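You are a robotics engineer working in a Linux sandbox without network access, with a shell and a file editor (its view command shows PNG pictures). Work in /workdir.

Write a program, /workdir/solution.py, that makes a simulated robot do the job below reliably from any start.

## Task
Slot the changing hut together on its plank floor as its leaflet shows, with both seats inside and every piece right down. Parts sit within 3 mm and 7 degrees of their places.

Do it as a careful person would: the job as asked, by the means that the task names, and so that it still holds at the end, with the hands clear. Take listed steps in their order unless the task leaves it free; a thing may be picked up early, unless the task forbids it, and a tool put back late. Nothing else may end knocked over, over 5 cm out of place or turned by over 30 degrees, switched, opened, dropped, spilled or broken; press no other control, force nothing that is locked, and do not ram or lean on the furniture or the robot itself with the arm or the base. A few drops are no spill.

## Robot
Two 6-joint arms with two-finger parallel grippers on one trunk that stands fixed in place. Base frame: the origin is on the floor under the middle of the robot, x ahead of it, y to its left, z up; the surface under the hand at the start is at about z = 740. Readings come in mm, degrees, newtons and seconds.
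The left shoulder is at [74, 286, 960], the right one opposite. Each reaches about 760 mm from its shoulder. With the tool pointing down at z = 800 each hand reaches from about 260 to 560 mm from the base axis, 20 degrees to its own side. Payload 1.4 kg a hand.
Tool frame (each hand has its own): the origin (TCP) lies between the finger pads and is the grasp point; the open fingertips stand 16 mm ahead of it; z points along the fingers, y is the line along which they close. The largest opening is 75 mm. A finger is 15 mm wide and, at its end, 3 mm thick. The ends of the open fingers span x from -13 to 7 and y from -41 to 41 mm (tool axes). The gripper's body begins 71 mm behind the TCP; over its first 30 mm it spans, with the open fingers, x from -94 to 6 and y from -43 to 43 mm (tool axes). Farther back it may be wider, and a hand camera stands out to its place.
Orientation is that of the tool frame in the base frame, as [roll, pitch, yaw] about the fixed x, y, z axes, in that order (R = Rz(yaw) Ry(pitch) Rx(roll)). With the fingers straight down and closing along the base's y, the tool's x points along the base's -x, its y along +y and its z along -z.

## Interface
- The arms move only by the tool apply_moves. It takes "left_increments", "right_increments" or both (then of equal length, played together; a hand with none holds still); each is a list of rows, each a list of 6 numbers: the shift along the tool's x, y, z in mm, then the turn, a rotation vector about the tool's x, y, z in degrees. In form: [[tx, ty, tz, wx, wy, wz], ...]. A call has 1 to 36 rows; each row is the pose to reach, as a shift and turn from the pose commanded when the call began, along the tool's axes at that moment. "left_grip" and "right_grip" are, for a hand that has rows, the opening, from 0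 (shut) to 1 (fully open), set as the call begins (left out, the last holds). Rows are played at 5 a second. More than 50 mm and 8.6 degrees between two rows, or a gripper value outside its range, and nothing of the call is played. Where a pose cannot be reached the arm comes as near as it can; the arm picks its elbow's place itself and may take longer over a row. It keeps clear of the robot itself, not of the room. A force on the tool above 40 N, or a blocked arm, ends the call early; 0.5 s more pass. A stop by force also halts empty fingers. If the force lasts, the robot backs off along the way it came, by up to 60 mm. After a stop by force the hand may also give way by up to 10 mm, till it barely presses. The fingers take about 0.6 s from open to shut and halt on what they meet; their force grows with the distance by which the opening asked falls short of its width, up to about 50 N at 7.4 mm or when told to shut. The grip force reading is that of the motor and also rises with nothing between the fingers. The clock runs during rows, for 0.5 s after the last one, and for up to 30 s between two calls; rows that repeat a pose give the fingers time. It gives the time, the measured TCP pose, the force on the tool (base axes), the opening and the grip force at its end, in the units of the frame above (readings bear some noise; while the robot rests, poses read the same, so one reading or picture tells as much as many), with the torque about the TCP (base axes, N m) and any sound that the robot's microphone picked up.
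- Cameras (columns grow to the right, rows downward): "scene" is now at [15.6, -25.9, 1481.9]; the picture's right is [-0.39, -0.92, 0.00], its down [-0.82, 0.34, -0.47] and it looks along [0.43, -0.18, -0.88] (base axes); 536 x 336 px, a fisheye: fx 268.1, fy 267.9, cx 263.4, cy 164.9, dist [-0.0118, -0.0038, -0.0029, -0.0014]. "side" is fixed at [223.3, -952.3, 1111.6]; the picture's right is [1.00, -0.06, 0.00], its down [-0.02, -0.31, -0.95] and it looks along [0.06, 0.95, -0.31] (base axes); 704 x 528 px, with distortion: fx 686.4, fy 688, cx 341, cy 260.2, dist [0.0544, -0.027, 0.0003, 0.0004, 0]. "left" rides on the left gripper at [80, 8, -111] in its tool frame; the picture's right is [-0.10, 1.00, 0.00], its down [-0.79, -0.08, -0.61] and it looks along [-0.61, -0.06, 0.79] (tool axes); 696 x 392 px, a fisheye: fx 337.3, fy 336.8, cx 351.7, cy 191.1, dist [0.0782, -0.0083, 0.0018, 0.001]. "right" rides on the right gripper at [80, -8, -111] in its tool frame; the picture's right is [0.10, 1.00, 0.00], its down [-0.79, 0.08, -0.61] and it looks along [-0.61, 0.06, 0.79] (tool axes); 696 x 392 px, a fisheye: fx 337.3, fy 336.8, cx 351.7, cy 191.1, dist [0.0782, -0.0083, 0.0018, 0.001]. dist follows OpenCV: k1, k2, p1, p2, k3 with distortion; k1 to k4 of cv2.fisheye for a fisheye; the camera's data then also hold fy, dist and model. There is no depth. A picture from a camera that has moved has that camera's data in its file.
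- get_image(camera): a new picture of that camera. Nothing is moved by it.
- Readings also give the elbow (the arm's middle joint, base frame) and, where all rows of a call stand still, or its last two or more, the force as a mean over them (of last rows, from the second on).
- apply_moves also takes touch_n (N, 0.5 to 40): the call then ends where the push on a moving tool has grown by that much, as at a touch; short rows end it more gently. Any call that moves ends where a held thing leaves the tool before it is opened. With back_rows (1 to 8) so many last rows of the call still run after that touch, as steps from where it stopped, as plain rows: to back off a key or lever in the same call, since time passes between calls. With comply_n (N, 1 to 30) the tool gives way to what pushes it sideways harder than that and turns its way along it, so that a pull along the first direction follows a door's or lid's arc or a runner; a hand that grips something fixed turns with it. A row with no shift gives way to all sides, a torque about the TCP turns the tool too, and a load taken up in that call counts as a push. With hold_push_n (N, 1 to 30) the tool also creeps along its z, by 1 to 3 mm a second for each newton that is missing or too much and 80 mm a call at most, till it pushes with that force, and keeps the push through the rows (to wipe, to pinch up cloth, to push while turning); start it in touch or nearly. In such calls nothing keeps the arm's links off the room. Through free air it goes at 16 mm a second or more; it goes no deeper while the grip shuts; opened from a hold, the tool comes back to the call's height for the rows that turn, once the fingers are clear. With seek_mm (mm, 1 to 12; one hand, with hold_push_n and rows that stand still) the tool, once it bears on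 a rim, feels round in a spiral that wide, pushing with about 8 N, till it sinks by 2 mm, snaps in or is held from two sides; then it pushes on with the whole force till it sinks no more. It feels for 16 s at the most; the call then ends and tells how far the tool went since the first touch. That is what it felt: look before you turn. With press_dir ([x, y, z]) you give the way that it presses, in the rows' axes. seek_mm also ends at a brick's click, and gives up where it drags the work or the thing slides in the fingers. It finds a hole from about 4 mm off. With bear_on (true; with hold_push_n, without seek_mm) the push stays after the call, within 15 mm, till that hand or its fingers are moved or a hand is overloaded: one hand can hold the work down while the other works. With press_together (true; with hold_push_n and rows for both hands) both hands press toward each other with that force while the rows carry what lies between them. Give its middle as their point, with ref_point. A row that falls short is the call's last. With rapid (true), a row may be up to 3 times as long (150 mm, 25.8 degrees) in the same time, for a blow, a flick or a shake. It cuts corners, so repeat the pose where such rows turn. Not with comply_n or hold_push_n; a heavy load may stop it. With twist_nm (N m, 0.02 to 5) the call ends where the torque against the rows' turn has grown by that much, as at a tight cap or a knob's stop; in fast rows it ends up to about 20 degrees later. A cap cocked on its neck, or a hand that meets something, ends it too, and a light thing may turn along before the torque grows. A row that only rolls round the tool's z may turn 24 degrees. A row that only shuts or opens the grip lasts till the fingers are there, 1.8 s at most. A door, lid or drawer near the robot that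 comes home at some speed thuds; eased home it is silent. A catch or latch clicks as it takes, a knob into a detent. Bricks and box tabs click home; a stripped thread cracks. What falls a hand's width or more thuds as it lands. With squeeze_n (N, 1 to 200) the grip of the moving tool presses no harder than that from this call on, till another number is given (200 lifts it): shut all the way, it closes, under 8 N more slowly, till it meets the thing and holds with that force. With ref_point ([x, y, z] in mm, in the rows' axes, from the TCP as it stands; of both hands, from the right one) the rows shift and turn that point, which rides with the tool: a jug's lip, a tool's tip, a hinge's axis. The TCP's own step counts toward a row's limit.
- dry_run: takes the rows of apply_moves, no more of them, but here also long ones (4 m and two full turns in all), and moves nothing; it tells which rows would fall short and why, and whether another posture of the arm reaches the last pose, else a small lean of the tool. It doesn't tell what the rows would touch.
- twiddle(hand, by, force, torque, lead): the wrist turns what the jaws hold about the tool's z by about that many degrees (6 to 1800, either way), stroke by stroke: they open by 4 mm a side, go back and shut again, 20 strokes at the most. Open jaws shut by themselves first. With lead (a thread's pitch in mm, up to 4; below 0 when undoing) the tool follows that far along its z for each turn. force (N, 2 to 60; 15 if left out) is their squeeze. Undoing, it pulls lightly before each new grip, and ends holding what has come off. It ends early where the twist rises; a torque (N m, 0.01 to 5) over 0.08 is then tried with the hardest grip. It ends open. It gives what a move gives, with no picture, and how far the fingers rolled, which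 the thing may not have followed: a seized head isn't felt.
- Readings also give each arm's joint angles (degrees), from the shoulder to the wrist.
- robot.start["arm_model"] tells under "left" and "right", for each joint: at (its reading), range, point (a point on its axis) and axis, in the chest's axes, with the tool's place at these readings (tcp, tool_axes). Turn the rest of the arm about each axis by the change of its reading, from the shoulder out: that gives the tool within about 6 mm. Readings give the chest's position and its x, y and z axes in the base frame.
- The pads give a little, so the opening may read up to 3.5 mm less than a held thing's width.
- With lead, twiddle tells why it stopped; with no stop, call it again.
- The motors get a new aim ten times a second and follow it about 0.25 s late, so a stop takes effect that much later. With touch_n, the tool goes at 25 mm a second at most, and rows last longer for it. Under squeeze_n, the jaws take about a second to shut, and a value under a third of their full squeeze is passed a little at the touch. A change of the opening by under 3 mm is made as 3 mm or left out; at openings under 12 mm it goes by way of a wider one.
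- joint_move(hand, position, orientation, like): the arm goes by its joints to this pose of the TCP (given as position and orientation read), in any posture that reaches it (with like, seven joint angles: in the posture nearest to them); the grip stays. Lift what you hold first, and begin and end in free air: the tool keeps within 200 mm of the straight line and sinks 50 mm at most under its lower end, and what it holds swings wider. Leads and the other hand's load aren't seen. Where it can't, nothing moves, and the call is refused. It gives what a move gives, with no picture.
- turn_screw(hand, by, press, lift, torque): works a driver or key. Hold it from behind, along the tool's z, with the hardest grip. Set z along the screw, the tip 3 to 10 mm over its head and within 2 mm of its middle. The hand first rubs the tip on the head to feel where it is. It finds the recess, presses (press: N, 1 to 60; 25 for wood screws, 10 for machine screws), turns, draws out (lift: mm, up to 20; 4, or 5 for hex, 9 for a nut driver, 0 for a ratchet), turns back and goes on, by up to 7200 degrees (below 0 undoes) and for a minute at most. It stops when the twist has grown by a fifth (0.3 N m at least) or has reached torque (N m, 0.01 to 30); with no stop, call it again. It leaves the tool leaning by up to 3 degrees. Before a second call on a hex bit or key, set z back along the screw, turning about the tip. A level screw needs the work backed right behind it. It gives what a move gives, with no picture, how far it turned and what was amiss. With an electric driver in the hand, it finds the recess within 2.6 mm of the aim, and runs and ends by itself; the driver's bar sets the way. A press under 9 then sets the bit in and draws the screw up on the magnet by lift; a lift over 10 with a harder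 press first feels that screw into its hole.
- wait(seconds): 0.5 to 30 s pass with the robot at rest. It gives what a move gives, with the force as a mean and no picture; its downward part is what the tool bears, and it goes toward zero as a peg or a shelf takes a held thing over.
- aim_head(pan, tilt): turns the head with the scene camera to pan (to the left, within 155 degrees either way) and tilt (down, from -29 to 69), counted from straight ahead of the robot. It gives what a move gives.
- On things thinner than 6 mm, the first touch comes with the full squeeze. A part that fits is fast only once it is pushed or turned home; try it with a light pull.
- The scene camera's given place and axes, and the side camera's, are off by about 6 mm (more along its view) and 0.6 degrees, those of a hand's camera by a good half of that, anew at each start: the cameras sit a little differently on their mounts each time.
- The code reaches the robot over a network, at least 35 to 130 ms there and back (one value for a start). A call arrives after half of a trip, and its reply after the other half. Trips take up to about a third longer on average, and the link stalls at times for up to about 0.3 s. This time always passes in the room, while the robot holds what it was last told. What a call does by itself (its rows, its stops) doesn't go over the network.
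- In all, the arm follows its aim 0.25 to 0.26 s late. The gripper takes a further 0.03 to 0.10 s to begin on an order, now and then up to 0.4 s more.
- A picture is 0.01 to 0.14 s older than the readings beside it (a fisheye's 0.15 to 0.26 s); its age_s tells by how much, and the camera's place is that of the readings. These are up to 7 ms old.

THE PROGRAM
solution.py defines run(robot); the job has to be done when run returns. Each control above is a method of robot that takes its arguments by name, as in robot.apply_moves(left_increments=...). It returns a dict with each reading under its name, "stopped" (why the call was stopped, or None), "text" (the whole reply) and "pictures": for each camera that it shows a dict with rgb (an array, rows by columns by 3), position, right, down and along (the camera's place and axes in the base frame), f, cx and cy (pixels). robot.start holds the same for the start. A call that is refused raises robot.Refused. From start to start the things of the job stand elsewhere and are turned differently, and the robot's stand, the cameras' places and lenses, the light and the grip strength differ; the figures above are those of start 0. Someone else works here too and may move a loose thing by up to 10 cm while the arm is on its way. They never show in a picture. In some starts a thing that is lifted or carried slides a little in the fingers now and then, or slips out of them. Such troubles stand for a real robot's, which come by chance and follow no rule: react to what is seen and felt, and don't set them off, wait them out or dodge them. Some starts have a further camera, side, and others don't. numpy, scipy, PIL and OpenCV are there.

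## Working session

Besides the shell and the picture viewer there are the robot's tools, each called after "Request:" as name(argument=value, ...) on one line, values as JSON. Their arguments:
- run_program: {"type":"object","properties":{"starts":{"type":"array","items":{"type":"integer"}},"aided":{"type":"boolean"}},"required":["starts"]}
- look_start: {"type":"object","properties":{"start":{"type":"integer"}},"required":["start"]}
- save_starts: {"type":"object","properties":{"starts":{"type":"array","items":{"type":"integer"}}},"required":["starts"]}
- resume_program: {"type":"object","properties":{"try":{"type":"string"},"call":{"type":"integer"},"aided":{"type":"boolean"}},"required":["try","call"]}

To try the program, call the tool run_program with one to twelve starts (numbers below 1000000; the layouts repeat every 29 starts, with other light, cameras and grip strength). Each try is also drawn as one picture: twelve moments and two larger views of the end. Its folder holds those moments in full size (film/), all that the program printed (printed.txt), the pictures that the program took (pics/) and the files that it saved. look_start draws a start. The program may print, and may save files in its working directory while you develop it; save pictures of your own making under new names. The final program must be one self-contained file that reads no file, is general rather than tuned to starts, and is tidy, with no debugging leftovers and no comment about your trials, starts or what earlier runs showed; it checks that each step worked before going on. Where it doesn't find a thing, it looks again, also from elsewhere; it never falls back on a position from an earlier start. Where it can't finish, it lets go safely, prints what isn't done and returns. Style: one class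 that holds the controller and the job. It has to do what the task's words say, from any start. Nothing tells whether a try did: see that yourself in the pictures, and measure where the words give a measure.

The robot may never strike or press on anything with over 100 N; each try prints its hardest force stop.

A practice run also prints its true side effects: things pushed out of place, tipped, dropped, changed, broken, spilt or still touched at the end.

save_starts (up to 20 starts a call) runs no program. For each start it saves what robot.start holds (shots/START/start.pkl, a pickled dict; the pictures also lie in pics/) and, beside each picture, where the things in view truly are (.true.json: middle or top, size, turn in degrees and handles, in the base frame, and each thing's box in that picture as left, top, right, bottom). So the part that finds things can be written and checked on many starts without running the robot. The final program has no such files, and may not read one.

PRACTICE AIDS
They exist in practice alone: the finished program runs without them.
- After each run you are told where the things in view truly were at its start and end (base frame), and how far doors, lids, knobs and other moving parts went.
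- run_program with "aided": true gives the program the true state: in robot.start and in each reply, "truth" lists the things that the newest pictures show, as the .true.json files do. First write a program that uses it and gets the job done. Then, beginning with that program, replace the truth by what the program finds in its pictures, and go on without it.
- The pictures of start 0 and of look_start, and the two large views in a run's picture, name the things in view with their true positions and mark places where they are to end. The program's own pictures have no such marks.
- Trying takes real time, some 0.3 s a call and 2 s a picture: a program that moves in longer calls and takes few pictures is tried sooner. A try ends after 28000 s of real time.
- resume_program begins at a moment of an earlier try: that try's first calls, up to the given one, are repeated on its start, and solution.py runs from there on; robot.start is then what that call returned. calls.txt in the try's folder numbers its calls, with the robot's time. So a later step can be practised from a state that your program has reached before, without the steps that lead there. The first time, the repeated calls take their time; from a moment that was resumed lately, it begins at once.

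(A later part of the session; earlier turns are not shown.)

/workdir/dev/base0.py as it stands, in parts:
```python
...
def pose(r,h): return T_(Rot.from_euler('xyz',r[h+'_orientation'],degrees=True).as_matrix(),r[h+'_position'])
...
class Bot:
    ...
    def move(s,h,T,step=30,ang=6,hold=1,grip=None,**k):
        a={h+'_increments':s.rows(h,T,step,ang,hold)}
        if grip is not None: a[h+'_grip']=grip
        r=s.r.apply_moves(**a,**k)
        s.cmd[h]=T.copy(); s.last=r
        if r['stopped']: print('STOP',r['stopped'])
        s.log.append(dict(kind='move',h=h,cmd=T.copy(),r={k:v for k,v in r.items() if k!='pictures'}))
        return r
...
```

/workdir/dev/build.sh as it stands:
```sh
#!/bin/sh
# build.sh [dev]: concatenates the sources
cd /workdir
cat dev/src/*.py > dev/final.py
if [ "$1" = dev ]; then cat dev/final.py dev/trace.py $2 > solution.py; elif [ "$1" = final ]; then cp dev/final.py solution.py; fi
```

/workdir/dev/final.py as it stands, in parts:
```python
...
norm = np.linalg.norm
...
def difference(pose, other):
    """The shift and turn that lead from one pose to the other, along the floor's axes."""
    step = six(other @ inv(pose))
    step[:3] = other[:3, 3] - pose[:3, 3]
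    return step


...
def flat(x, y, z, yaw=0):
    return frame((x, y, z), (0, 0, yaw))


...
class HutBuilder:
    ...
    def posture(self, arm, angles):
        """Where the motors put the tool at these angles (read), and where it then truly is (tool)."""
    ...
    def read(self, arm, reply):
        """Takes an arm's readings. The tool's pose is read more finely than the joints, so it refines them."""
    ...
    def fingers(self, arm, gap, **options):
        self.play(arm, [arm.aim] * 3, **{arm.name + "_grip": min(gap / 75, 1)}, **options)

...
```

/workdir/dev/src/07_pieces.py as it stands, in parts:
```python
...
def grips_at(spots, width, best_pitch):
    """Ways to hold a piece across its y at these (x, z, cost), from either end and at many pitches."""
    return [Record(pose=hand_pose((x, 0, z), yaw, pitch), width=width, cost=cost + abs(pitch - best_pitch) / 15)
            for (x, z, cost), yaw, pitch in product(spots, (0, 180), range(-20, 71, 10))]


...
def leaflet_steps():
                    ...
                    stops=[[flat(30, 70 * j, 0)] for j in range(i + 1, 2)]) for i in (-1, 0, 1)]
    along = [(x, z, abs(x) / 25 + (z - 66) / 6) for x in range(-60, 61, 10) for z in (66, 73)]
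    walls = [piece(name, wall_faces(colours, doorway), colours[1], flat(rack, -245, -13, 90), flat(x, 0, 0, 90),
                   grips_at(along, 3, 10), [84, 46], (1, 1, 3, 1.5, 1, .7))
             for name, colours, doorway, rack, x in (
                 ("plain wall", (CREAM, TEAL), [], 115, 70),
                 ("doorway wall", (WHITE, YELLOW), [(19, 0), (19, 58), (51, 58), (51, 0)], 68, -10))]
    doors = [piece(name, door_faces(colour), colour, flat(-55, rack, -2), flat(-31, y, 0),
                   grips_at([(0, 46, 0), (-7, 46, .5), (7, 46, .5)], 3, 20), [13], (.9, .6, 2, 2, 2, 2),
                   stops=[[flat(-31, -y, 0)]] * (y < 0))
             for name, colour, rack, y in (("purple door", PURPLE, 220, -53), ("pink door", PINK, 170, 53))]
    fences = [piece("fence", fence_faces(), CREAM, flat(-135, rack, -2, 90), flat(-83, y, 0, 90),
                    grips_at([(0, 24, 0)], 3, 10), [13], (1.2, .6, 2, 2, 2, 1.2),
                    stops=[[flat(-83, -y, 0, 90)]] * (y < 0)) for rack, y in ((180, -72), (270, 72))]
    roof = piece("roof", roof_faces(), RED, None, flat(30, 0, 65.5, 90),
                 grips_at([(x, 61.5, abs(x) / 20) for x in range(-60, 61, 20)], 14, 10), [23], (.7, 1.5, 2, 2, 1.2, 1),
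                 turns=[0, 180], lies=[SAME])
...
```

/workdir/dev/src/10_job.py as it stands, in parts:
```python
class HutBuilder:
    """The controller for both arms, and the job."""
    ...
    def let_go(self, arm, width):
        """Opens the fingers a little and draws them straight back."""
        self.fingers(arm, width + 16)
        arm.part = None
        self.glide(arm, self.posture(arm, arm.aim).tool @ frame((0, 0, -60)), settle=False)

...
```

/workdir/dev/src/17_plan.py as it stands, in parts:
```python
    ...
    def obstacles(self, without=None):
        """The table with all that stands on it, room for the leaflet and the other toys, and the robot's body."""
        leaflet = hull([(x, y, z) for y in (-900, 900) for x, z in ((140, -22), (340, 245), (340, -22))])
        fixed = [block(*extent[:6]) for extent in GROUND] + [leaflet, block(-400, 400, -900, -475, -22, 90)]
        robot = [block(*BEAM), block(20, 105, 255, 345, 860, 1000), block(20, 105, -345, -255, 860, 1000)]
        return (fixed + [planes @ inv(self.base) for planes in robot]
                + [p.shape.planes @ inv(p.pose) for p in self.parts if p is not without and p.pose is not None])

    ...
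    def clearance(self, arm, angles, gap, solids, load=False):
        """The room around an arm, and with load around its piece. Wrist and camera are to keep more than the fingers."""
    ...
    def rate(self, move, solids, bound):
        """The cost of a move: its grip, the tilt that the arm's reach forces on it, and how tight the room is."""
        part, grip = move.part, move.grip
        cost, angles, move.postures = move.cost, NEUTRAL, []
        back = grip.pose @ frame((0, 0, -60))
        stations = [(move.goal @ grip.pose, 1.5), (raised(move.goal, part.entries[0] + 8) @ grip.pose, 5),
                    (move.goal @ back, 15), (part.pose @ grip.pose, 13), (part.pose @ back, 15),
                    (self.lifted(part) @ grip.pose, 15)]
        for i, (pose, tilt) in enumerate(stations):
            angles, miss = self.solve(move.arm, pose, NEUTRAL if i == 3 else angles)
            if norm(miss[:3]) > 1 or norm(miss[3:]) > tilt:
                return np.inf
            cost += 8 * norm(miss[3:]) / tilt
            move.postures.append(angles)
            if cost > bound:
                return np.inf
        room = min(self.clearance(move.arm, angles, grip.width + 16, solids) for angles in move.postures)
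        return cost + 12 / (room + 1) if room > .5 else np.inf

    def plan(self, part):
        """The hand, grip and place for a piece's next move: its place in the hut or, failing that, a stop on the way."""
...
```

```bash
cd /workdir; ls -la dev dev/src runs/* | head -80; nproc; free -g
```

```text
dev:
total 148
drwxr-xr-x 3 agent agent  4096 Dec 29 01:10 .
drwxr-xr-x 7 agent agent  4096 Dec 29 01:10 ..
-rw-r--r-- 1 agent agent  4382 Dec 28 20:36 base0.py
-rwxr-xr-x 1 agent agent   229 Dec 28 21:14 build.sh
-rw-r--r-- 1 agent agent  2362 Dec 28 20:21 camlib.py
-rw-r--r-- 1 agent agent   724 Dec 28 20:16 e1.py
-rw-r--r-- 1 agent agent  2102 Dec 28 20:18 e2.py
-rw-r--r-- 1 agent agent   868 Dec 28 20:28 e3.py
-rw-r--r-- 1 agent agent  1711 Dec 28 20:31 e4.py
-rw-r--r-- 1 agent agent  3301 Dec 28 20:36 e5.py
-rw-r--r-- 1 agent agent  1041 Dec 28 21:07 e6.py
-rw-r--r-- 1 agent agent 67352 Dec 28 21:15 final.py
-rw-r--r-- 1 agent agent  7288 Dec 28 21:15 mock.py
-rw-r--r-- 1 agent agent  1159 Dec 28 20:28 plot.py
-rw-r--r-- 1 agent agent   583 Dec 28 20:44 sheet.py
drwxr-xr-x 2 agent agent  4096 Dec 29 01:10 src
-rw-r--r-- 1 agent agent  4976 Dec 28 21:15 trace.py
-rw-r--r-- 1 agent agent  3339 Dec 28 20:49 vis.py

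dev/src:
total 96
drwxr-xr-x 2 agent agent  4096 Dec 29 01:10 .
drwxr-xr-x 3 agent agent  4096 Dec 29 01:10 ..
-rw-r--r-- 1 agent agent  3608 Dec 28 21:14 00_head.py
-rw-r--r-- 1 agent agent  9300 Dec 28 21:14 05_kit.py
-rw-r--r-- 1 agent agent  4162 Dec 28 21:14 07_pieces.py
-rw-r--r-- 1 agent agent  7206 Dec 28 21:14 10_job.py
-rw-r--r-- 1 agent agent  9254 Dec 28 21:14 15_arms.py
-rw-r--r-- 1 agent agent  8800 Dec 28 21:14 17_plan.py
-rw-r--r-- 1 agent agent 15355 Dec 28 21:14 20_vision.py
-rw-r--r-- 1 agent agent  9620 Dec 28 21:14 25_seeing.py
-rw-r--r-- 1 agent agent    47 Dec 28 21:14 90_run.py

runs/003_start0:
total 10928
drwxr-xr-x  2 agent agent    4096 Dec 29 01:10 .
drwxr-xr-x 10 agent agent    4096 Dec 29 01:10 ..
-rw-r--r--  1 agent agent     549 Jan  1  1970 calls.txt
-rw-r--r--  1 agent agent 1245105 Jan  1  1970 film.png
-rw-r--r--  1 agent agent 9921901 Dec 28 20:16 log.pkl
-rw-r--r--  1 agent agent    2743 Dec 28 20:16 printed.txt
-rw-r--r--  1 agent agent    2520 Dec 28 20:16 solution.py

runs/004_start15:
total 16884
drwxr-xr-x  2 agent agent     4096 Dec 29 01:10 .
drwxr-xr-x 10 agent agent     4096 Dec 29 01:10 ..
-rw-r--r--  1 agent agent     1664 Jan  1  1970 calls.txt
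-rw-r--r--  1 agent agent  1665818 Jan  1  1970 film.png
-rw-r--r--  1 agent agent 15597558 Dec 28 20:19 log.pkl
-rw-r--r--  1 agent agent     1999 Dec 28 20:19 printed.txt
-rw-r--r--  1 agent agent     5449 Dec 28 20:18 solution.py

runs/005_start15:
total 1584
drwxr-xr-x  2 agent agent    4096 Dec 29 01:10 .
drwxr-xr-x 10 agent agent    4096 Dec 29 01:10 ..
-rw-r--r--  1 agent agent    3921 Jan  1  1970 calls.txt
-rw-r--r--  1 agent agent 1530884 Jan  1  1970 film.png
-rw-r--r--  1 agent agent   66963 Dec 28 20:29 out.pkl
-rw-r--r--  1 agent agent       0 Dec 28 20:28 printed.txt
-rw-r--r--  1 agent agent    4215 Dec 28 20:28 solution.py

runs/005_start25:
total 1624
drwxr-xr-x  2 agent agent    4096 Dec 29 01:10 .
drwxr-xr-x 10 agent agent    4096 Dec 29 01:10 ..
-rw-r--r--  1 agent agent    3923 Jan  1  1970 calls.txt
-rw-r--r--  1 agent agent 1569325 Jan  1  1970 film.png
-rw-r--r--  1 agent agent   66963 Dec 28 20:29 out.pkl
-rw-r--r--  1 agent agent       0 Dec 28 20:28 printed.txt
-rw-r--r--  1 agent agent    4215 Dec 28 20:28 solution.py

runs/006_start15:
total 1180
drwxr-xr-x  2 agent agent    4096 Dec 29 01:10 .
drwxr-xr-x 10 agent agent    4096 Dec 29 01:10 ..
-rw-r--r--  1 agent agent     290 Jan  1  1970 calls.txt
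2
               total        used        free      shared  buff/cache   available
Mem:               3           0           3           0           0           3
Swap:              0           0           0
```

```bash
cd /workdir; python3 - <<'E'
def sub(f,a,b):
    s=open('dev/src/'+f).read(); assert a in s,(f,a); open('dev/src/'+f,'w').write(s.replace(a,b))
sub('07_pieces.py',"grips_at([(0, 46, 0), (-7, 46, .5), (7, 46, .5)], 3, 20)","grips_at([(0, 46, 0), (-7, 48, .3), (-11, 52, .8), (-12, 57, 1.5), (-16, 55, 2.5)], 3, 20)")
sub('17_plan.py',"room = min(self.clearance(move.arm, angles, grip.width + 16, solids) for angles in move.postures)",
"room = min(self.clearance(move.arm, angles, grip.width + (10 if i < 3 else 16), solids)\n                   for i, angles in enumerate(move.postures))")
sub('10_job.py',"self.fingers(arm, width + 16)\n        arm.part = None","self.fingers(arm, width + 10)\n        arm.part = None")
E
cat > dev/sub.py <<'E'
def sub(f,a,b,n=1):
    s=open('/workdir/dev/src/'+f).read(); assert s.count(a)>=1 and (n==0 or s.count(a)==n),(f,s.count(a),a); open('/workdir/dev/src/'+f,'w').write(s.replace(a,b))
E
cat > dev/reach.py <<'E'
import sys,os,pickle,time
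os.environ['OMP_NUM_THREADS']='1';os.environ['OPENBLAS_NUM_THREADS']='1'
exec(open('/workdir/dev/final.py').read()+open('/workdir/dev/trace.py').read().split('def _wrap')[0])
def ang(T):
    yaw, p, r = Rotation.from_matrix(T[:3, :3] @ np.diag([-1, 1, -1])).as_euler("ZYX", degrees=True); return f"y{yaw:.0f}p{-p:.0f}"
S=pickle.load(open('/workdir/shots/25/start.pkl','rb'))
for Fx,Fy in eval(sys.argv[1]):
    b=HutBuilder(Record(start=S)); b.base=b.beam.pose=flat(-Fx,-Fy,-762)
    b.parts[0].pose=flat(-140,-120,-16,40); b.parts[1].pose=flat(-145,-275,-16,90); b.parts[-2].pose=flat(-38,-245,-16,90)
    out=[];t=time.time()
    for p in b.parts:
        p.setbacks={}
        for k in range(3):
            try: m=b.plan(p)
            except Trouble: out.append(p.name+' FAIL'); break
            c=b.rate(m,b.obstacles(p),1e9)
            tl=[norm(difference(b.posture(m.arm,m.postures[i]).tool,T@m.grip.pose)[3:]) for i,T in((0,m.goal),(1,m.goal),(3,p.pose))]
            out.append(f"{p.name[:6]}:{m.arm.name[0]}{'' if m.final else '*'} {ang(m.goal@m.grip.pose)} x{m.grip.pose[0,3]:.0f} c{c:.0f}"+(' t%.0f/%.0f/%.0f'%tuple(tl) if max(tl)>.5 else ''))
            p.pose=m.goal
            if m.final: break
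        p.pose=p.goal
    print(Fx,Fy,f'{time.time()-t:.0f}s',' | '.join(out),flush=True)
E
dev/build.sh; (python3 dev/reach.py "[(360,-130),(360,70),(410,-80),(460,-80),(460,-130)]" > /tmp/r1.txt 2>&1 & python3 dev/reach.py "[(460,70),(510,-80),(510,-30),(510,70),(510,-130)]" >/tmp/r2.txt 2>&1; wait); cat /tmp/r1.txt /tmp/r2.txt
```

```text
360 -130 11s seat:r y-90p-0 x0 c2 | seat:r y0p5 x-0 c4 | gable:r y0p10 x0 c1 | gable:r y0p20 x0 c1 | gable:l y0p10 x0 c0 | plain :r y-90p10 x-20 c4 | doorwa:r y90p10 x20 c4 | purple:r y0p20 x-16 c6 | pink d:l y0p20 x-16 c6 | fence:r y90p10 x0 c2 | fence:l y-90p10 x0 c2 | roof:r y90p10 x0 c1 | flag:r y-90p10 x0 c13 t0/0/3
360 70 11s seat:l y90p-0 x0 c2 | seat:r y0p5 x-0 c4 | gable:l y0p10 x0 c1 | gable:l y0p10 x0 c1 | gable:l y0p10 x0 c0 | plain :r y90p20 x-40 c5 | doorwa:r y90p20 x30 c5 | purple:l y0p20 x-16 c6 | pink d:l y0p20 x-16 c6 | fence:l y-90p10 x0 c2 | fence:l y-90p10 x0 c2 | roof:l y-90p20 x0 c2 | flag:l y-90p20 x0 c1
410 -80 10s seat:r y90p-0 x0 c2 | seat:r y90p10 x0 c2 | gable:r y0p30 x0 c2 | gable:l y0p30 x0 c2 | gable:l y0p10 x0 c0 | plain :r y90p10 x20 c4 | doorwa:r y90p10 x20 c4 | purple:l y0p40 x-11 c5 | pink d:l y0p40 x-11 c5 | fence:r y90p10 x0 c1 | fence:l y-90p10 x0 c1 | roof:r y90p10 x0 c1 | flag:l y-90p30 x0 c4
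460 -80 12s seat:r y90p10 x0 c2 | seat:r y-90p10 x0 c2 | gable:r y0p40 x0 c3 | gable:l y0p40 x0 c3 | gable:l y0p20 x0 c1 | plain :r y90p20 x-40 c10 t0/0/1 | doorwa:r y90p10 x20 c4 | purple:l y0p40 x-11 c5 | pink d:r y0p40 x-11 c5 | fence:r y90p10 x0 c1 | fence:l y-90p10 x0 c1 | roof:r y90p20 x0 c2 | flag:l y-90p40 x0 c11 t0/1/2
460 -130 12s seat:r y-90p10 x0 c2 | seat:r y-90p10 x0 c2 | gable:r y0p30 x0 c2 | gable:r y0p40 x0 c3 | gable:l y0p30 x0 c2 | plain :r y90p20 x30 c10 t0/1/0 | doorwa:r y90p10 x20 c4 | purple:l y0p50 x-11 c5 | pink d:l y0p40 x-11 c5 | fence:r y90p10 x0 c2 | fence:l y-90p10 x0 c2 | roof:r y90p10 x0 c1 | flag FAIL
460 70 13s seat:l y90p10 x0 c2 | seat:l y-90p30 x0 c3 | gable:l y0p20 x0 c1 | gable:l y0p10 x0 c1 | gable:l y0p10 x0 c0 | plain :r y90p40 x-20 c16 t0/5/0 | doorwa:r y90p20 x-40 c5 | purple:l y0p50 x-11 c5 | pink d:l y0p40 x-11 c5 | fence:l y-90p10 x0 c2 | fence:l y-90p10 x0 c1 | roof:r y90p40 x0 c3 | flag:l y-90p20 x0 c2
510 -80 14s seat:r y90p40 x0 c4 | seat:r y90p20 x0 c2 | gable:r y0p50 x0 c3 | gable:l y0p50 x0 c3 | gable:l y0p30 x0 c2 | plain wall FAIL | doorwa:r y90p30 x40 c9 | purple:r y0p40 x-11 c5 | pink d:l y0p40 x-11 c5 | fence:r y90p10 x0 c2 | fence:l y-90p10 x0 c2 | roof:r y90p40 x0 c3 | flag FAIL
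510 -30 13s seat:r y90p40 x0 c4 | seat:r y-90p-10 x0 c3 | gable:l y0p50 x0 c3 | gable:l y0p40 x0 c3 | gable:l y0p30 x0 c2 | plain wall FAIL | doorwa:r y90p30 x40 c7 | purple:l y0p40 x-11 c5 | pink d:l y0p40 x-11 c5 | fence:r y90p20 x0 c2 | fence:l y-90p10 x0 c1 | roof:r y90p40 x0 c3 | flag:l y-90p50 x0 c7
510 70 17s seat:l y90p-10 x0 c3 | seat:r y0p35 x-0 c7 | gable:l y0p30 x0 c2 | gable:l y0p20 x0 c1 | gable:l y0p20 x0 c1 | plain wall FAIL | doorwa:r y90p40 x-20 c9 | purple:l y0p50 x-11 c5 | pink d:l y0p40 x-11 c5 | fence:l y-90p10 x0 c2 | fence:l y-90p10 x0 c2 | roof:r y90p60 x20 c5 | flag:l y-90p40 x0 c3
510 -130 13s seat:r y-90p-10 x0 c3 | seat:r y90p10 x0 c2 | gable:r y0p40 x0 c3 | gable:r y0p50 x0 c3 | gable:l y0p40 x0 c2 | plain wall FAIL | doorwa:r y90p10 x20 c7 | purple:r y0p40 x-11 c5 | pink d:l y0p40 x-11 c5 | fence:r y90p10 x0 c2 | fence:l y-90p10 x0 c2 | roof:r y90p30 x0 c3 | flag FAIL
```

```bash
cd /workdir; ls; ls dev dev/src runs; wc -l dev/src/*.py; cat dev/build.sh
```

```text
dev
pics
runs
shots
solution.py
start0
dev:
base0.py
build.sh
camlib.py
e1.py
e2.py
e3.py
e4.py
e5.py
e6.py
final.py
mock.py
plot.py
reach.py
sheet.py
src
sub.py
trace.py
vis.py

dev/src:
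00_head.py
05_kit.py
07_pieces.py
10_job.py
15_arms.py
17_plan.py
20_vision.py
25_seeing.py
90_run.py

runs:
003_start0
004_start15
005_start15
005_start25
006_start15
007_start15
008_start25
009_start7
  104 dev/src/00_head.py
  208 dev/src/05_kit.py
   61 dev/src/07_pieces.py
  157 dev/src/10_job.py
  167 dev/src/15_arms.py
  152 dev/src/17_plan.py
  245 dev/src/20_vision.py
  168 dev/src/25_seeing.py
    3 dev/src/90_run.py
 1265 total
#!/bin/sh
# build.sh [dev]: concatenates the sources
cd /workdir
cat dev/src/*.py > dev/final.py
if [ "$1" = dev ]; then cat dev/final.py dev/trace.py $2 > solution.py; elif [ "$1" = final ]; then cp dev/final.py solution.py; fi
```

```bash
cd /workdir; cat dev/src/00_head.py dev/src/05_kit.py dev/src/07_pieces.py
```

```text
"""Slots the changing hut together on its plank floor.

The program carries a drawing of the kit. It renders that drawing for a camera
and fits the edges to the picture, which gives the true place of the hand and of
each piece. Lengths are in mm and angles in degrees. Poses are 4 x 4 matrices in
the floor's frame (origin in the middle of its top, x to its back, z up) unless
they are called readings, which are in the robot's base frame.
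"""
from itertools import product
from types import SimpleNamespace as Record

import cv2
import numpy as np
from scipy.spatial import ConvexHull
from scipy.spatial.transform import Rotation

inv = np.linalg.inv
norm = np.linalg.norm

JOINTS = [0, 1, 3, 4, 5, 6]                         # the readings that belong to real joints
FRICTION = np.array([.35, 1.3, .9, .7, .6, .6])     # how far each joint trails its command
NEUTRAL = np.array([20., 20, 95, 60, 90, 0])
PARKED = np.array([-20., -15, 105, 65, 90, 0])
SAME = np.eye(4)


class Trouble(Exception):
    """A step did not work, and the piece has to be tried again."""


# ------------------------------------------------------------------- poses

def frame(at=(0, 0, 0), turn=(0, 0, 0)):
    """The pose with this origin and this rotation vector."""
    pose = np.eye(4)
    pose[:3, :3] = cv2.Rodrigues(np.radians(np.asarray(turn, float)))[0]
    pose[:3, 3] = at
    return pose


def six(pose):
    """A pose as its origin and rotation vector."""
    return np.concatenate([pose[:3, 3], np.degrees(cv2.Rodrigues(pose[:3, :3])[0][:, 0])])


def difference(pose, other):
    """The shift and turn that lead from one pose to the other, along the floor's axes."""
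    step = six(other @ inv(pose))
    step[:3] = other[:3, 3] - pose[:3, 3]
    return step


def displaced(pose, step):
    """The pose after a shift and turn along the floor's axes."""
    return frame(pose[:3, 3] + step[:3], step[3:]) @ frame(-pose[:3, 3]) @ pose


def nudged(pose, step):
    """The pose after a shift and turn along its own axes."""
    return pose @ frame(step[:3], step[3:])


def raised(pose, height):
    return frame((0, 0, height)) @ pose


def apply(pose, points):
    return np.asarray(points) @ pose[:3, :3].T + pose[:3, 3]


def flat(x, y, z, yaw=0):
    return frame((x, y, z), (0, 0, yaw))


def cross(a, b):
    return a[..., [1, 2, 0]] * b[..., [2, 0, 1]] - a[..., [2, 0, 1]] * b[..., [1, 2, 0]]


def twists(axes, points, at):
    """The shift and turn at a place for one degree about each axis, as columns."""
    return np.vstack([np.radians(cross(axes, at - points)).T, axes.T])


def hand_pose(at, yaw=0, pitch=0, roll=0):
    """A tool pointing down, then rolled, pitched forward and yawed."""
    return frame(at, (0, 0, yaw)) @ frame(turn=(0, -pitch, 0)) @ frame(turn=(roll, 0, 0)) @ frame(turn=(0, 180, 0))


def project(lens, points):
    """Pixels of points that are given in a fisheye camera's frame."""
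    radius = np.hypot(points[..., 0], points[..., 1]) + 1e-9
    angle = np.arctan2(radius, points[..., 2])
    scale = angle * np.polyval(lens.poly, np.minimum(angle, 1.4) ** 2) / radius
    return points[..., :2] * scale[..., None] * lens.focal + lens.centre


def unproject(lens, pixels):
    """Rays with z = 1 through pixels of a fisheye camera."""
    plane = (np.asarray(pixels, float) - lens.centre) / lens.focal
    radius = norm(plane, axis=-1) + 1e-9
    angles = np.linspace(0, 1.4, 3000)
    angle = np.interp(radius, angles * np.polyval(lens.poly, angles ** 2), angles)
    return np.concatenate([plane * (np.tan(angle) / radius)[..., None], np.ones_like(radius)[..., None]], -1)


# ------------------------------------------------------------------ shapes

WOOD, PLANK, SEAM, TABLE = (210, 170, 110), (215, 180, 115), (165, 130, 80), (205, 160, 105)
GREY, CREAM, WHITE, BLACK = (190, 193, 188), (220, 208, 182), (228, 222, 215), (42, 42, 42)
TEAL, YELLOW, NAVY, GREEN = (45, 145, 128), (245, 180, 30), (28, 38, 50), (45, 110, 40)
PINK, PURPLE, RED, ORANGE = (215, 95, 135), (130, 70, 170), (195, 38, 32), (240, 115, 40)
SLOT_WALL, SLOT_BED = (60, 42, 22), (110, 88, 55)
PALETTE = [WOOD, TABLE, GREY, CREAM, BLACK, TEAL, YELLOW, GREEN, PINK, PURPLE, RED, ORANGE]

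GROUND = [(-900, 900, -1200, 1200, -90, -22, TABLE), (-180, 140, -360, 360, -22, -16, GREY),
          (-95, 95, -110, 110, -16, 0, PLANK), (-150, 120, 145, 335, -16, -2, WOOD), (55, 128, -340, -150, -16, -2, WOOD)]
BEAM = (-80, 161, -435, 435, 790, 860)              # the robot's shoulder beam, in its base frame


def face(corners, colour, outward):
    """A convex face. With no colour it is an opening in what was drawn before."""
    corners = np.array(corners, float)
    normal = np.cross(corners, np.roll(corners, -1, 0)).sum(0)
    if norm(normal) < 1e-6:
        return []
    if normal @ outward < 0:
        corners, normal = corners[::-1], -normal
    return [(corners, normal / norm(normal), colour)]


def tube(ring, other, colour, sign=1):
    """The faces between two convex rings; with sign -1 they are seen from inside."""
    ring, other = np.array(ring, float), np.array(other, float)
    middle = (ring.mean(0) + other.mean(0)) / 2
    quads = [np.array([ring[i - 1], ring[i], other[i], other[i - 1]]) for i in range(len(ring))]
    return [f for quad in quads for f in face(quad, colour, sign * (quad.mean(0) - middle))]


def solid(ring, other, colour):
    along = np.mean(other, 0) - np.mean(ring, 0)
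    return tube(ring, other, colour) + face(ring, colour, -along) + face(other, colour, along)


def oblong(x0, x1, y0, y1, z):
    return [(x0, y0, z), (x1, y0, z), (x1, y1, z), (x0, y1, z)]


def box(x0, x1, y0, y1, z0, z1, colour):
    return solid(oblong(x0, x1, y0, y1, z0), oblong(x0, x1, y0, y1, z1), colour)


def circle(x, y, z, radius, count=16):
    return [(x + radius * np.cos(a), y + radius * np.sin(a), z) for a in np.arange(count) * 2 * np.pi / count]


def pit(mouth, throat, depth):
    """A blind hole whose mouth narrows to its throat."""
    bed = np.array(throat) * (1, 1, 0) + (0, 0, mouth[0][2] - depth)
    return (face(mouth, None, (0, 0, 1)) + tube(mouth, throat, WOOD, -1) + tube(throat, bed, SLOT_WALL, -1)
            + face(bed, SLOT_BED, (0, 0, 1)))


def slot(x, y, z, size_x, size_y, lead=1.2, depth=11):
    a, b = size_x / 2, size_y / 2
    return pit(oblong(x - a - lead, x + a + lead, y - b - lead, y + b + lead, z),
               oblong(x - a, x + a, y - b, y + b, z - 2), depth)


def round_hole(x, y, z, radius, depth):
    return pit(circle(x, y, z, radius + 1.2), circle(x, y, z - 2, radius), depth)


def plate(bottom, top, colours, rim, stripe=1000):
    """A 3 mm plate in the x-z plane, from the right halves of its lower and upper outline."""
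    bottom, top = (np.array([(-x, z) for x, z in half[::-1]] + half, float) for half in (bottom, top))
    cuts = [x for x in (np.arange(-9, 9) + .5) * stripe if abs(x) < top[-1, 0]]
    cuts = np.unique(np.round(np.r_[bottom[:, 0], top[:, 0], cuts], 3))
    faces = []
    for a, b in zip(cuts, cuts[1:]):
        corners = [(x, np.interp(x + inward, *line.T)) for x, inward, line in
                   ((a, 1e-4, bottom), (b, -1e-4, bottom), (b, -1e-4, top), (a, 1e-4, top))]
        colour = colours[round((a + b) / 2 / stripe) % len(colours)]
        for side in (-1, 1):
            faces += face([(x, 1.5 * side, z) for x, z in corners], colour, (0, side, 0))
    outline = np.vstack([bottom, top[::-1]])
    for (x0, z0), (x1, z1) in zip(outline, np.roll(outline, -1, 0)):
        faces += face([(x0, -1.5, z0), (x1, -1.5, z1), (x1, 1.5, z1), (x0, 1.5, z0)], rim, (z1 - z0, 0, x0 - x1))
    return faces


def painted(corners, colour, layer):
    """A patch of paint on both sides of a plate; corners are (x, z, ...)."""
    return [f for side in (-1, 1)
            for f in face([(c[0], side * (1.5 + .02 * layer), c[1]) for c in corners], colour, (0, side, 0))]


def porthole(z, radius, ring):
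    return painted(circle(0, z, 0, ring), CREAM, 1) + painted(circle(0, z, 0, radius), NAVY, 2)


def tab(half, width):
    return [(half - 2, -10), (half, -7), (half, 0), (width, 0)]


def gable_faces():
    top = [(0, 108), (36, 83.1), (38.2, 72), (38.2, 38), (41.8, 38), (41.8, 72), (44, 77.5), (52, 72)]
    return plate(tab(25, 52), top, (CREAM, TEAL), CREAM, 10.4) + porthole(70, 8.2, 11)


def wall_faces(colours, doorway):
    notch = [(-4.5, 0), (-1.9, 7), (-1.9, 38), (1.9, 38), (1.9, 7), (4.5, 0)]
    bottom = notch[3:] + doorway + [(70 + x, z) for x, z in notch] + [(83, 0)]
    return plate(bottom, [(83, 76)], colours, CREAM, 10.4)


def door_faces(colour):
    return (plate(tab(11, 16), [(16, 56)], (colour,), CREAM) + porthole(42, 6, 8)
            + painted(oblong(-12, 12, 4, 25.5, 0), CREAM, 1) + painted(oblong(-11.2, 11.2, 4.8, 24.7, 0), colour, 2))


def fence_faces():
    top = [(x + dx, z) for x in (0, 12, 24) for dx, z in ((-4, 19), (-4, 28), (0, 34), (4, 28), (4, 19))]
    return plate(tab(18, 28), top[2:-1], (CREAM,), CREAM)


def seat_faces():
    return box(-18, 18, -8, 8, 0, 25, WOOD) + box(-23, 23, -10, 10, 25, 29, ORANGE)


def roof_faces():
    faces = box(-75, 75, -7, 7, 45, 61, WHITE) + round_hole(0, 0, 61, 3.3, 14)
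    for side in (-1, 1):
        section = [(0, 42.5), (side * 61.3, 0), (side * 63, 2.5), (0, 46.1)]
        faces += solid([(-88, y, z) for y, z in section], [(88, y, z) for y, z in section], RED)
        end = [(0, 42.5), (-26, 24.5), (26, 24.5)]
        faces += solid([(side * 73, y, z) for y, z in end], [(side * 76, y, z) for y, z in end], RED)
    return faces


def flag_faces():
    pennant = [(3, 44), (30, 53), (3, 62)]
    return (solid(circle(0, 0, 0, 3, 10), circle(0, 0, 62, 3, 10), WOOD)
            + solid([(x, -.5, z) for x, z in pennant], [(x, .5, z) for x, z in pennant], GREEN))


def board_faces():
    """The work board with the plank floor and the two racks."""
    faces = [f for *extent, colour in GROUND[1:] for f in box(*extent, colour)]
    for x in range(-84, 85, 12):
        faces += face(oblong(x - .3, x + .3, -110, 110, .02), SEAM, (0, 0, 1))
    for x, y, z in [(30, y, 0) for y in (-70, 0, 70)] + [(60, y, -2) for y in (170, 220, 270)]:
        faces += slot(x, y, z, 50.6, 3.6)
    for x, y, z in (-31, 53, 0), (-31, -53, 0), (-55, 170, -2), (-55, 220, -2):
        faces += slot(x, y, z, 22.6, 3.6)
    for x, y, z in (-83, 72, 0), (-83, -72, 0), (-135, 180, -2), (-135, 270, -2):
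        faces += slot(x, y, z, 3.6, 36.6)
    for x, y in (50, 35), (50, -35):
        faces += slot(x, y, 0, 16.6, 36.6, depth=10)
    for x in 68, 115:
        faces += slot(x, -245, -2, 3.6, 167)
    return faces + round_hole(-55, 290, -2, 3.3, 13)


def finger_faces(side):
    """One finger in the tool's frame, with its pad at y = 0."""
    sections = [(16, -6, 0, 3), (8, -14, 0, 3.8), (-14, -36, 1.5, 8.5), (-47, -90, 5, 23), (-61, -94, 4, 24.5)]
    rings = [oblong(back, 6, side * inner, side * outer, z) for z, back, inner, outer in sections]
    return [f for a, b in zip(rings, rings[1:]) for f in solid(a, b, BLACK)]


def palm_blocks():
    """The gripper's body, the wrist and the hand camera in the tool's frame."""
    return [box(-94, 6, -52, 52, -90, -61, BLACK), box(-74, -14, -30, 30, -205, -90, BLACK),
            box(-14, 76, -10, 10, -128, -120, BLACK), box(74, 104, -22, 22, -138, -104, BLACK)]


def hull(points):
    """The planes of the convex hull of points."""
    return np.unique(ConvexHull(np.reshape(points, (-1, 3))).equations.round(4), axis=0)


def block(x0, x1, y0, y1, z0, z1):
    return hull(list(product((x0, x1), (y0, y1), (z0, z1))))


def skin(faces, spacing):
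    """Points all over the faces."""
    points = []
    for corners, _, _ in faces:
        for triangle in (corners[[0, i - 1, i]] for i in range(2, len(corners))):
            count = int(2 * np.ptp(triangle, axis=0).max() / spacing) + 1
            a, b = np.tril_indices(count + 1)
            points.append(np.stack([count - a, a - b, b], 1) @ triangle / count)
    points = np.vstack(points)
    points = points[np.argsort(-norm(points - points.mean(0), axis=1))]
    return points[np.unique(np.floor(points / spacing), axis=0, return_index=True)[1]]


def shape(faces):
    """Faces packed for drawing."""
    rims = [(c[:, None] + (np.roll(c, -1, 0) - c)[:, None] * np.arange(4)[:, None] / 4).reshape(-1, 3)
            for c, _, _ in faces]
    return Record(rims=np.vstack(rims), starts=np.cumsum([0] + [len(r) for r in rims]),
                  normals=np.array([n for _, n, _ in faces]), opening=[c is None for _, _, c in faces],
                  colours=np.array([c or BLACK for _, _, c in faces], float), planes=hull(np.vstack(rims)))


def body(mesh, pose, weight=0., masks=False):
    """A thing in the drawing. Its edges count with weight; one that masks hides the edges near its outline."""
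    return Record(shape=mesh, pose=pose, weight=weight, masks=masks, score=0, count=0)


# ------------------------------------------------------------------ pieces

def grips_at(spots, width, best_pitch):
    """Ways to hold a piece across its y at these (x, z, cost), from either end and at many pitches."""
    return [Record(pose=hand_pose((x, 0, z), yaw, pitch), width=width, cost=cost + abs(pitch - best_pitch) / 15)
            for (x, z, cost), yaw, pitch in product(spots, (0, 180), range(-20, 71, 10))]


def seat_grips():
    """A seat is held across its top or, which also serves for a tipped one, by the ends of its top."""
    lengthwise = [Record(pose=hand_pose((0, 0, 27), yaw, pitch) @ frame((0, 0, -back)), width=46,
                         cost=1 + back / 6 + min(abs(pitch - 10), 45) / 15)
                  for yaw, pitch, back in product((90, -90), range(-115, 116, 5), (6, 12))]
    return grips_at([(0, 33, 0)], 20, 10) + lengthwise


def piece(name, faces, colour, start, goal, grips, entries, slack, **more):
    """A piece of the kit.

    entries are the heights over its place at which it is lined up within slack, just before it meets a guide.
    stops are places where it may wait for the other hand or for a new grip; lies are the ways it rests when loose.
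    """
    part = body(shape(faces), start)
    vars(part).update(dict(name=name, colour=colour, goal=goal, grips=grips, entries=entries, slack=np.array(slack),
                           skin=skin(faces, 6), stops=[], lies=[], turns=[0], loose=start is None), **more)
    return part


def leaflet_steps():
    """The pieces in the order of the leaflet, with their places in the racks and in the hut."""
    tipped = [frame((0, 0, 8), (turn, 0, 0)) for turn in (85, -85)]
    spots = list(product([(-45, 0, 0), (-135, -40, -16), (-135, 60, -16)], range(0, 360, 30)))
    upright = [flat(*at, yaw) @ frame((0, 0, abs(lean) / 7), (lean, 0, 0)) for at, yaw in spots for lean in (0, 12, -12)
               if yaw < 180]
    seats = [piece("seat", seat_faces(), ORANGE, None, flat(50, y, -10, 90), seat_grips(), [13], (.7, .6, 2, 2, 2, 1.5),
                   turns=[0, 180], lies=[SAME] + tipped,
                   stops=[upright, [flat(*at, yaw) @ tipped[0] for at, yaw in spots]]) for y in (35, -35)]
    gables = [piece("gable", gable_faces(), TEAL, flat(60, 220 + 50 * i, -2), flat(30, 70 * i, 0),
                    grips_at([(0, 90, 0), (15, 80, 1), (-15, 80, 1)], 3, 10), [13], (1.2, .5, 2, 1.5, 1.5, .8),
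                    stops=[[flat(30, 70 * j, 0)] for j in range(i + 1, 2)]) for i in (-1, 0, 1)]
    along = [(x, z, abs(x) / 25 + (z - 66) / 6) for x in range(-60, 61, 10) for z in (66, 73)]
    walls = [piece(name, wall_faces(colours, doorway), colours[1], flat(rack, -245, -13, 90), flat(x, 0, 0, 90),
                   grips_at(along, 3, 10), [84, 46], (1, 1, 3, 1.5, 1, .7))
             for name, colours, doorway, rack, x in (
                 ("plain wall", (CREAM, TEAL), [], 115, 70),
                 ("doorway wall", (WHITE, YELLOW), [(19, 0), (19, 58), (51, 58), (51, 0)], 68, -10))]
    doors = [piece(name, door_faces(colour), colour, flat(-55, rack, -2), flat(-31, y, 0),
                   grips_at([(0, 46, 0), (-7, 48, .3), (-11, 52, .8), (-12, 57, 1.5), (-16, 55, 2.5)], 3, 20), [13], (.9, .6, 2, 2, 2, 2),
                   stops=[[flat(-31, -y, 0)]] * (y < 0))
             for name, colour, rack, y in (("purple door", PURPLE, 220, -53), ("pink door", PINK, 170, 53))]
    fences = [piece("fence", fence_faces(), CREAM, flat(-135, rack, -2, 90), flat(-83, y, 0, 90),
                    grips_at([(0, 24, 0)], 3, 10), [13], (1.2, .6, 2, 2, 2, 1.2),
                    stops=[[flat(-83, -y, 0, 90)]] * (y < 0)) for rack, y in ((180, -72), (270, 72))]
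    roof = piece("roof", roof_faces(), RED, None, flat(30, 0, 65.5, 90),
                 grips_at([(x, 61.5, abs(x) / 20) for x in range(-60, 61, 20)], 14, 10), [23], (.7, 1.5, 2, 2, 1.2, 1),
                 turns=[0, 180], lies=[SAME])
    flag = piece("flag", flag_faces(), GREEN, flat(-55, 290, -14.5, 90) @ frame(turn=(0, 4, 0)), flat(30, 0, 114, -90),
                 grips_at([(0, 38, 0)], 6, 20), [16], (.6, .6, 2, 2, 2, 3))
    return seats + gables + walls + doors + fences + [roof, flag]
```

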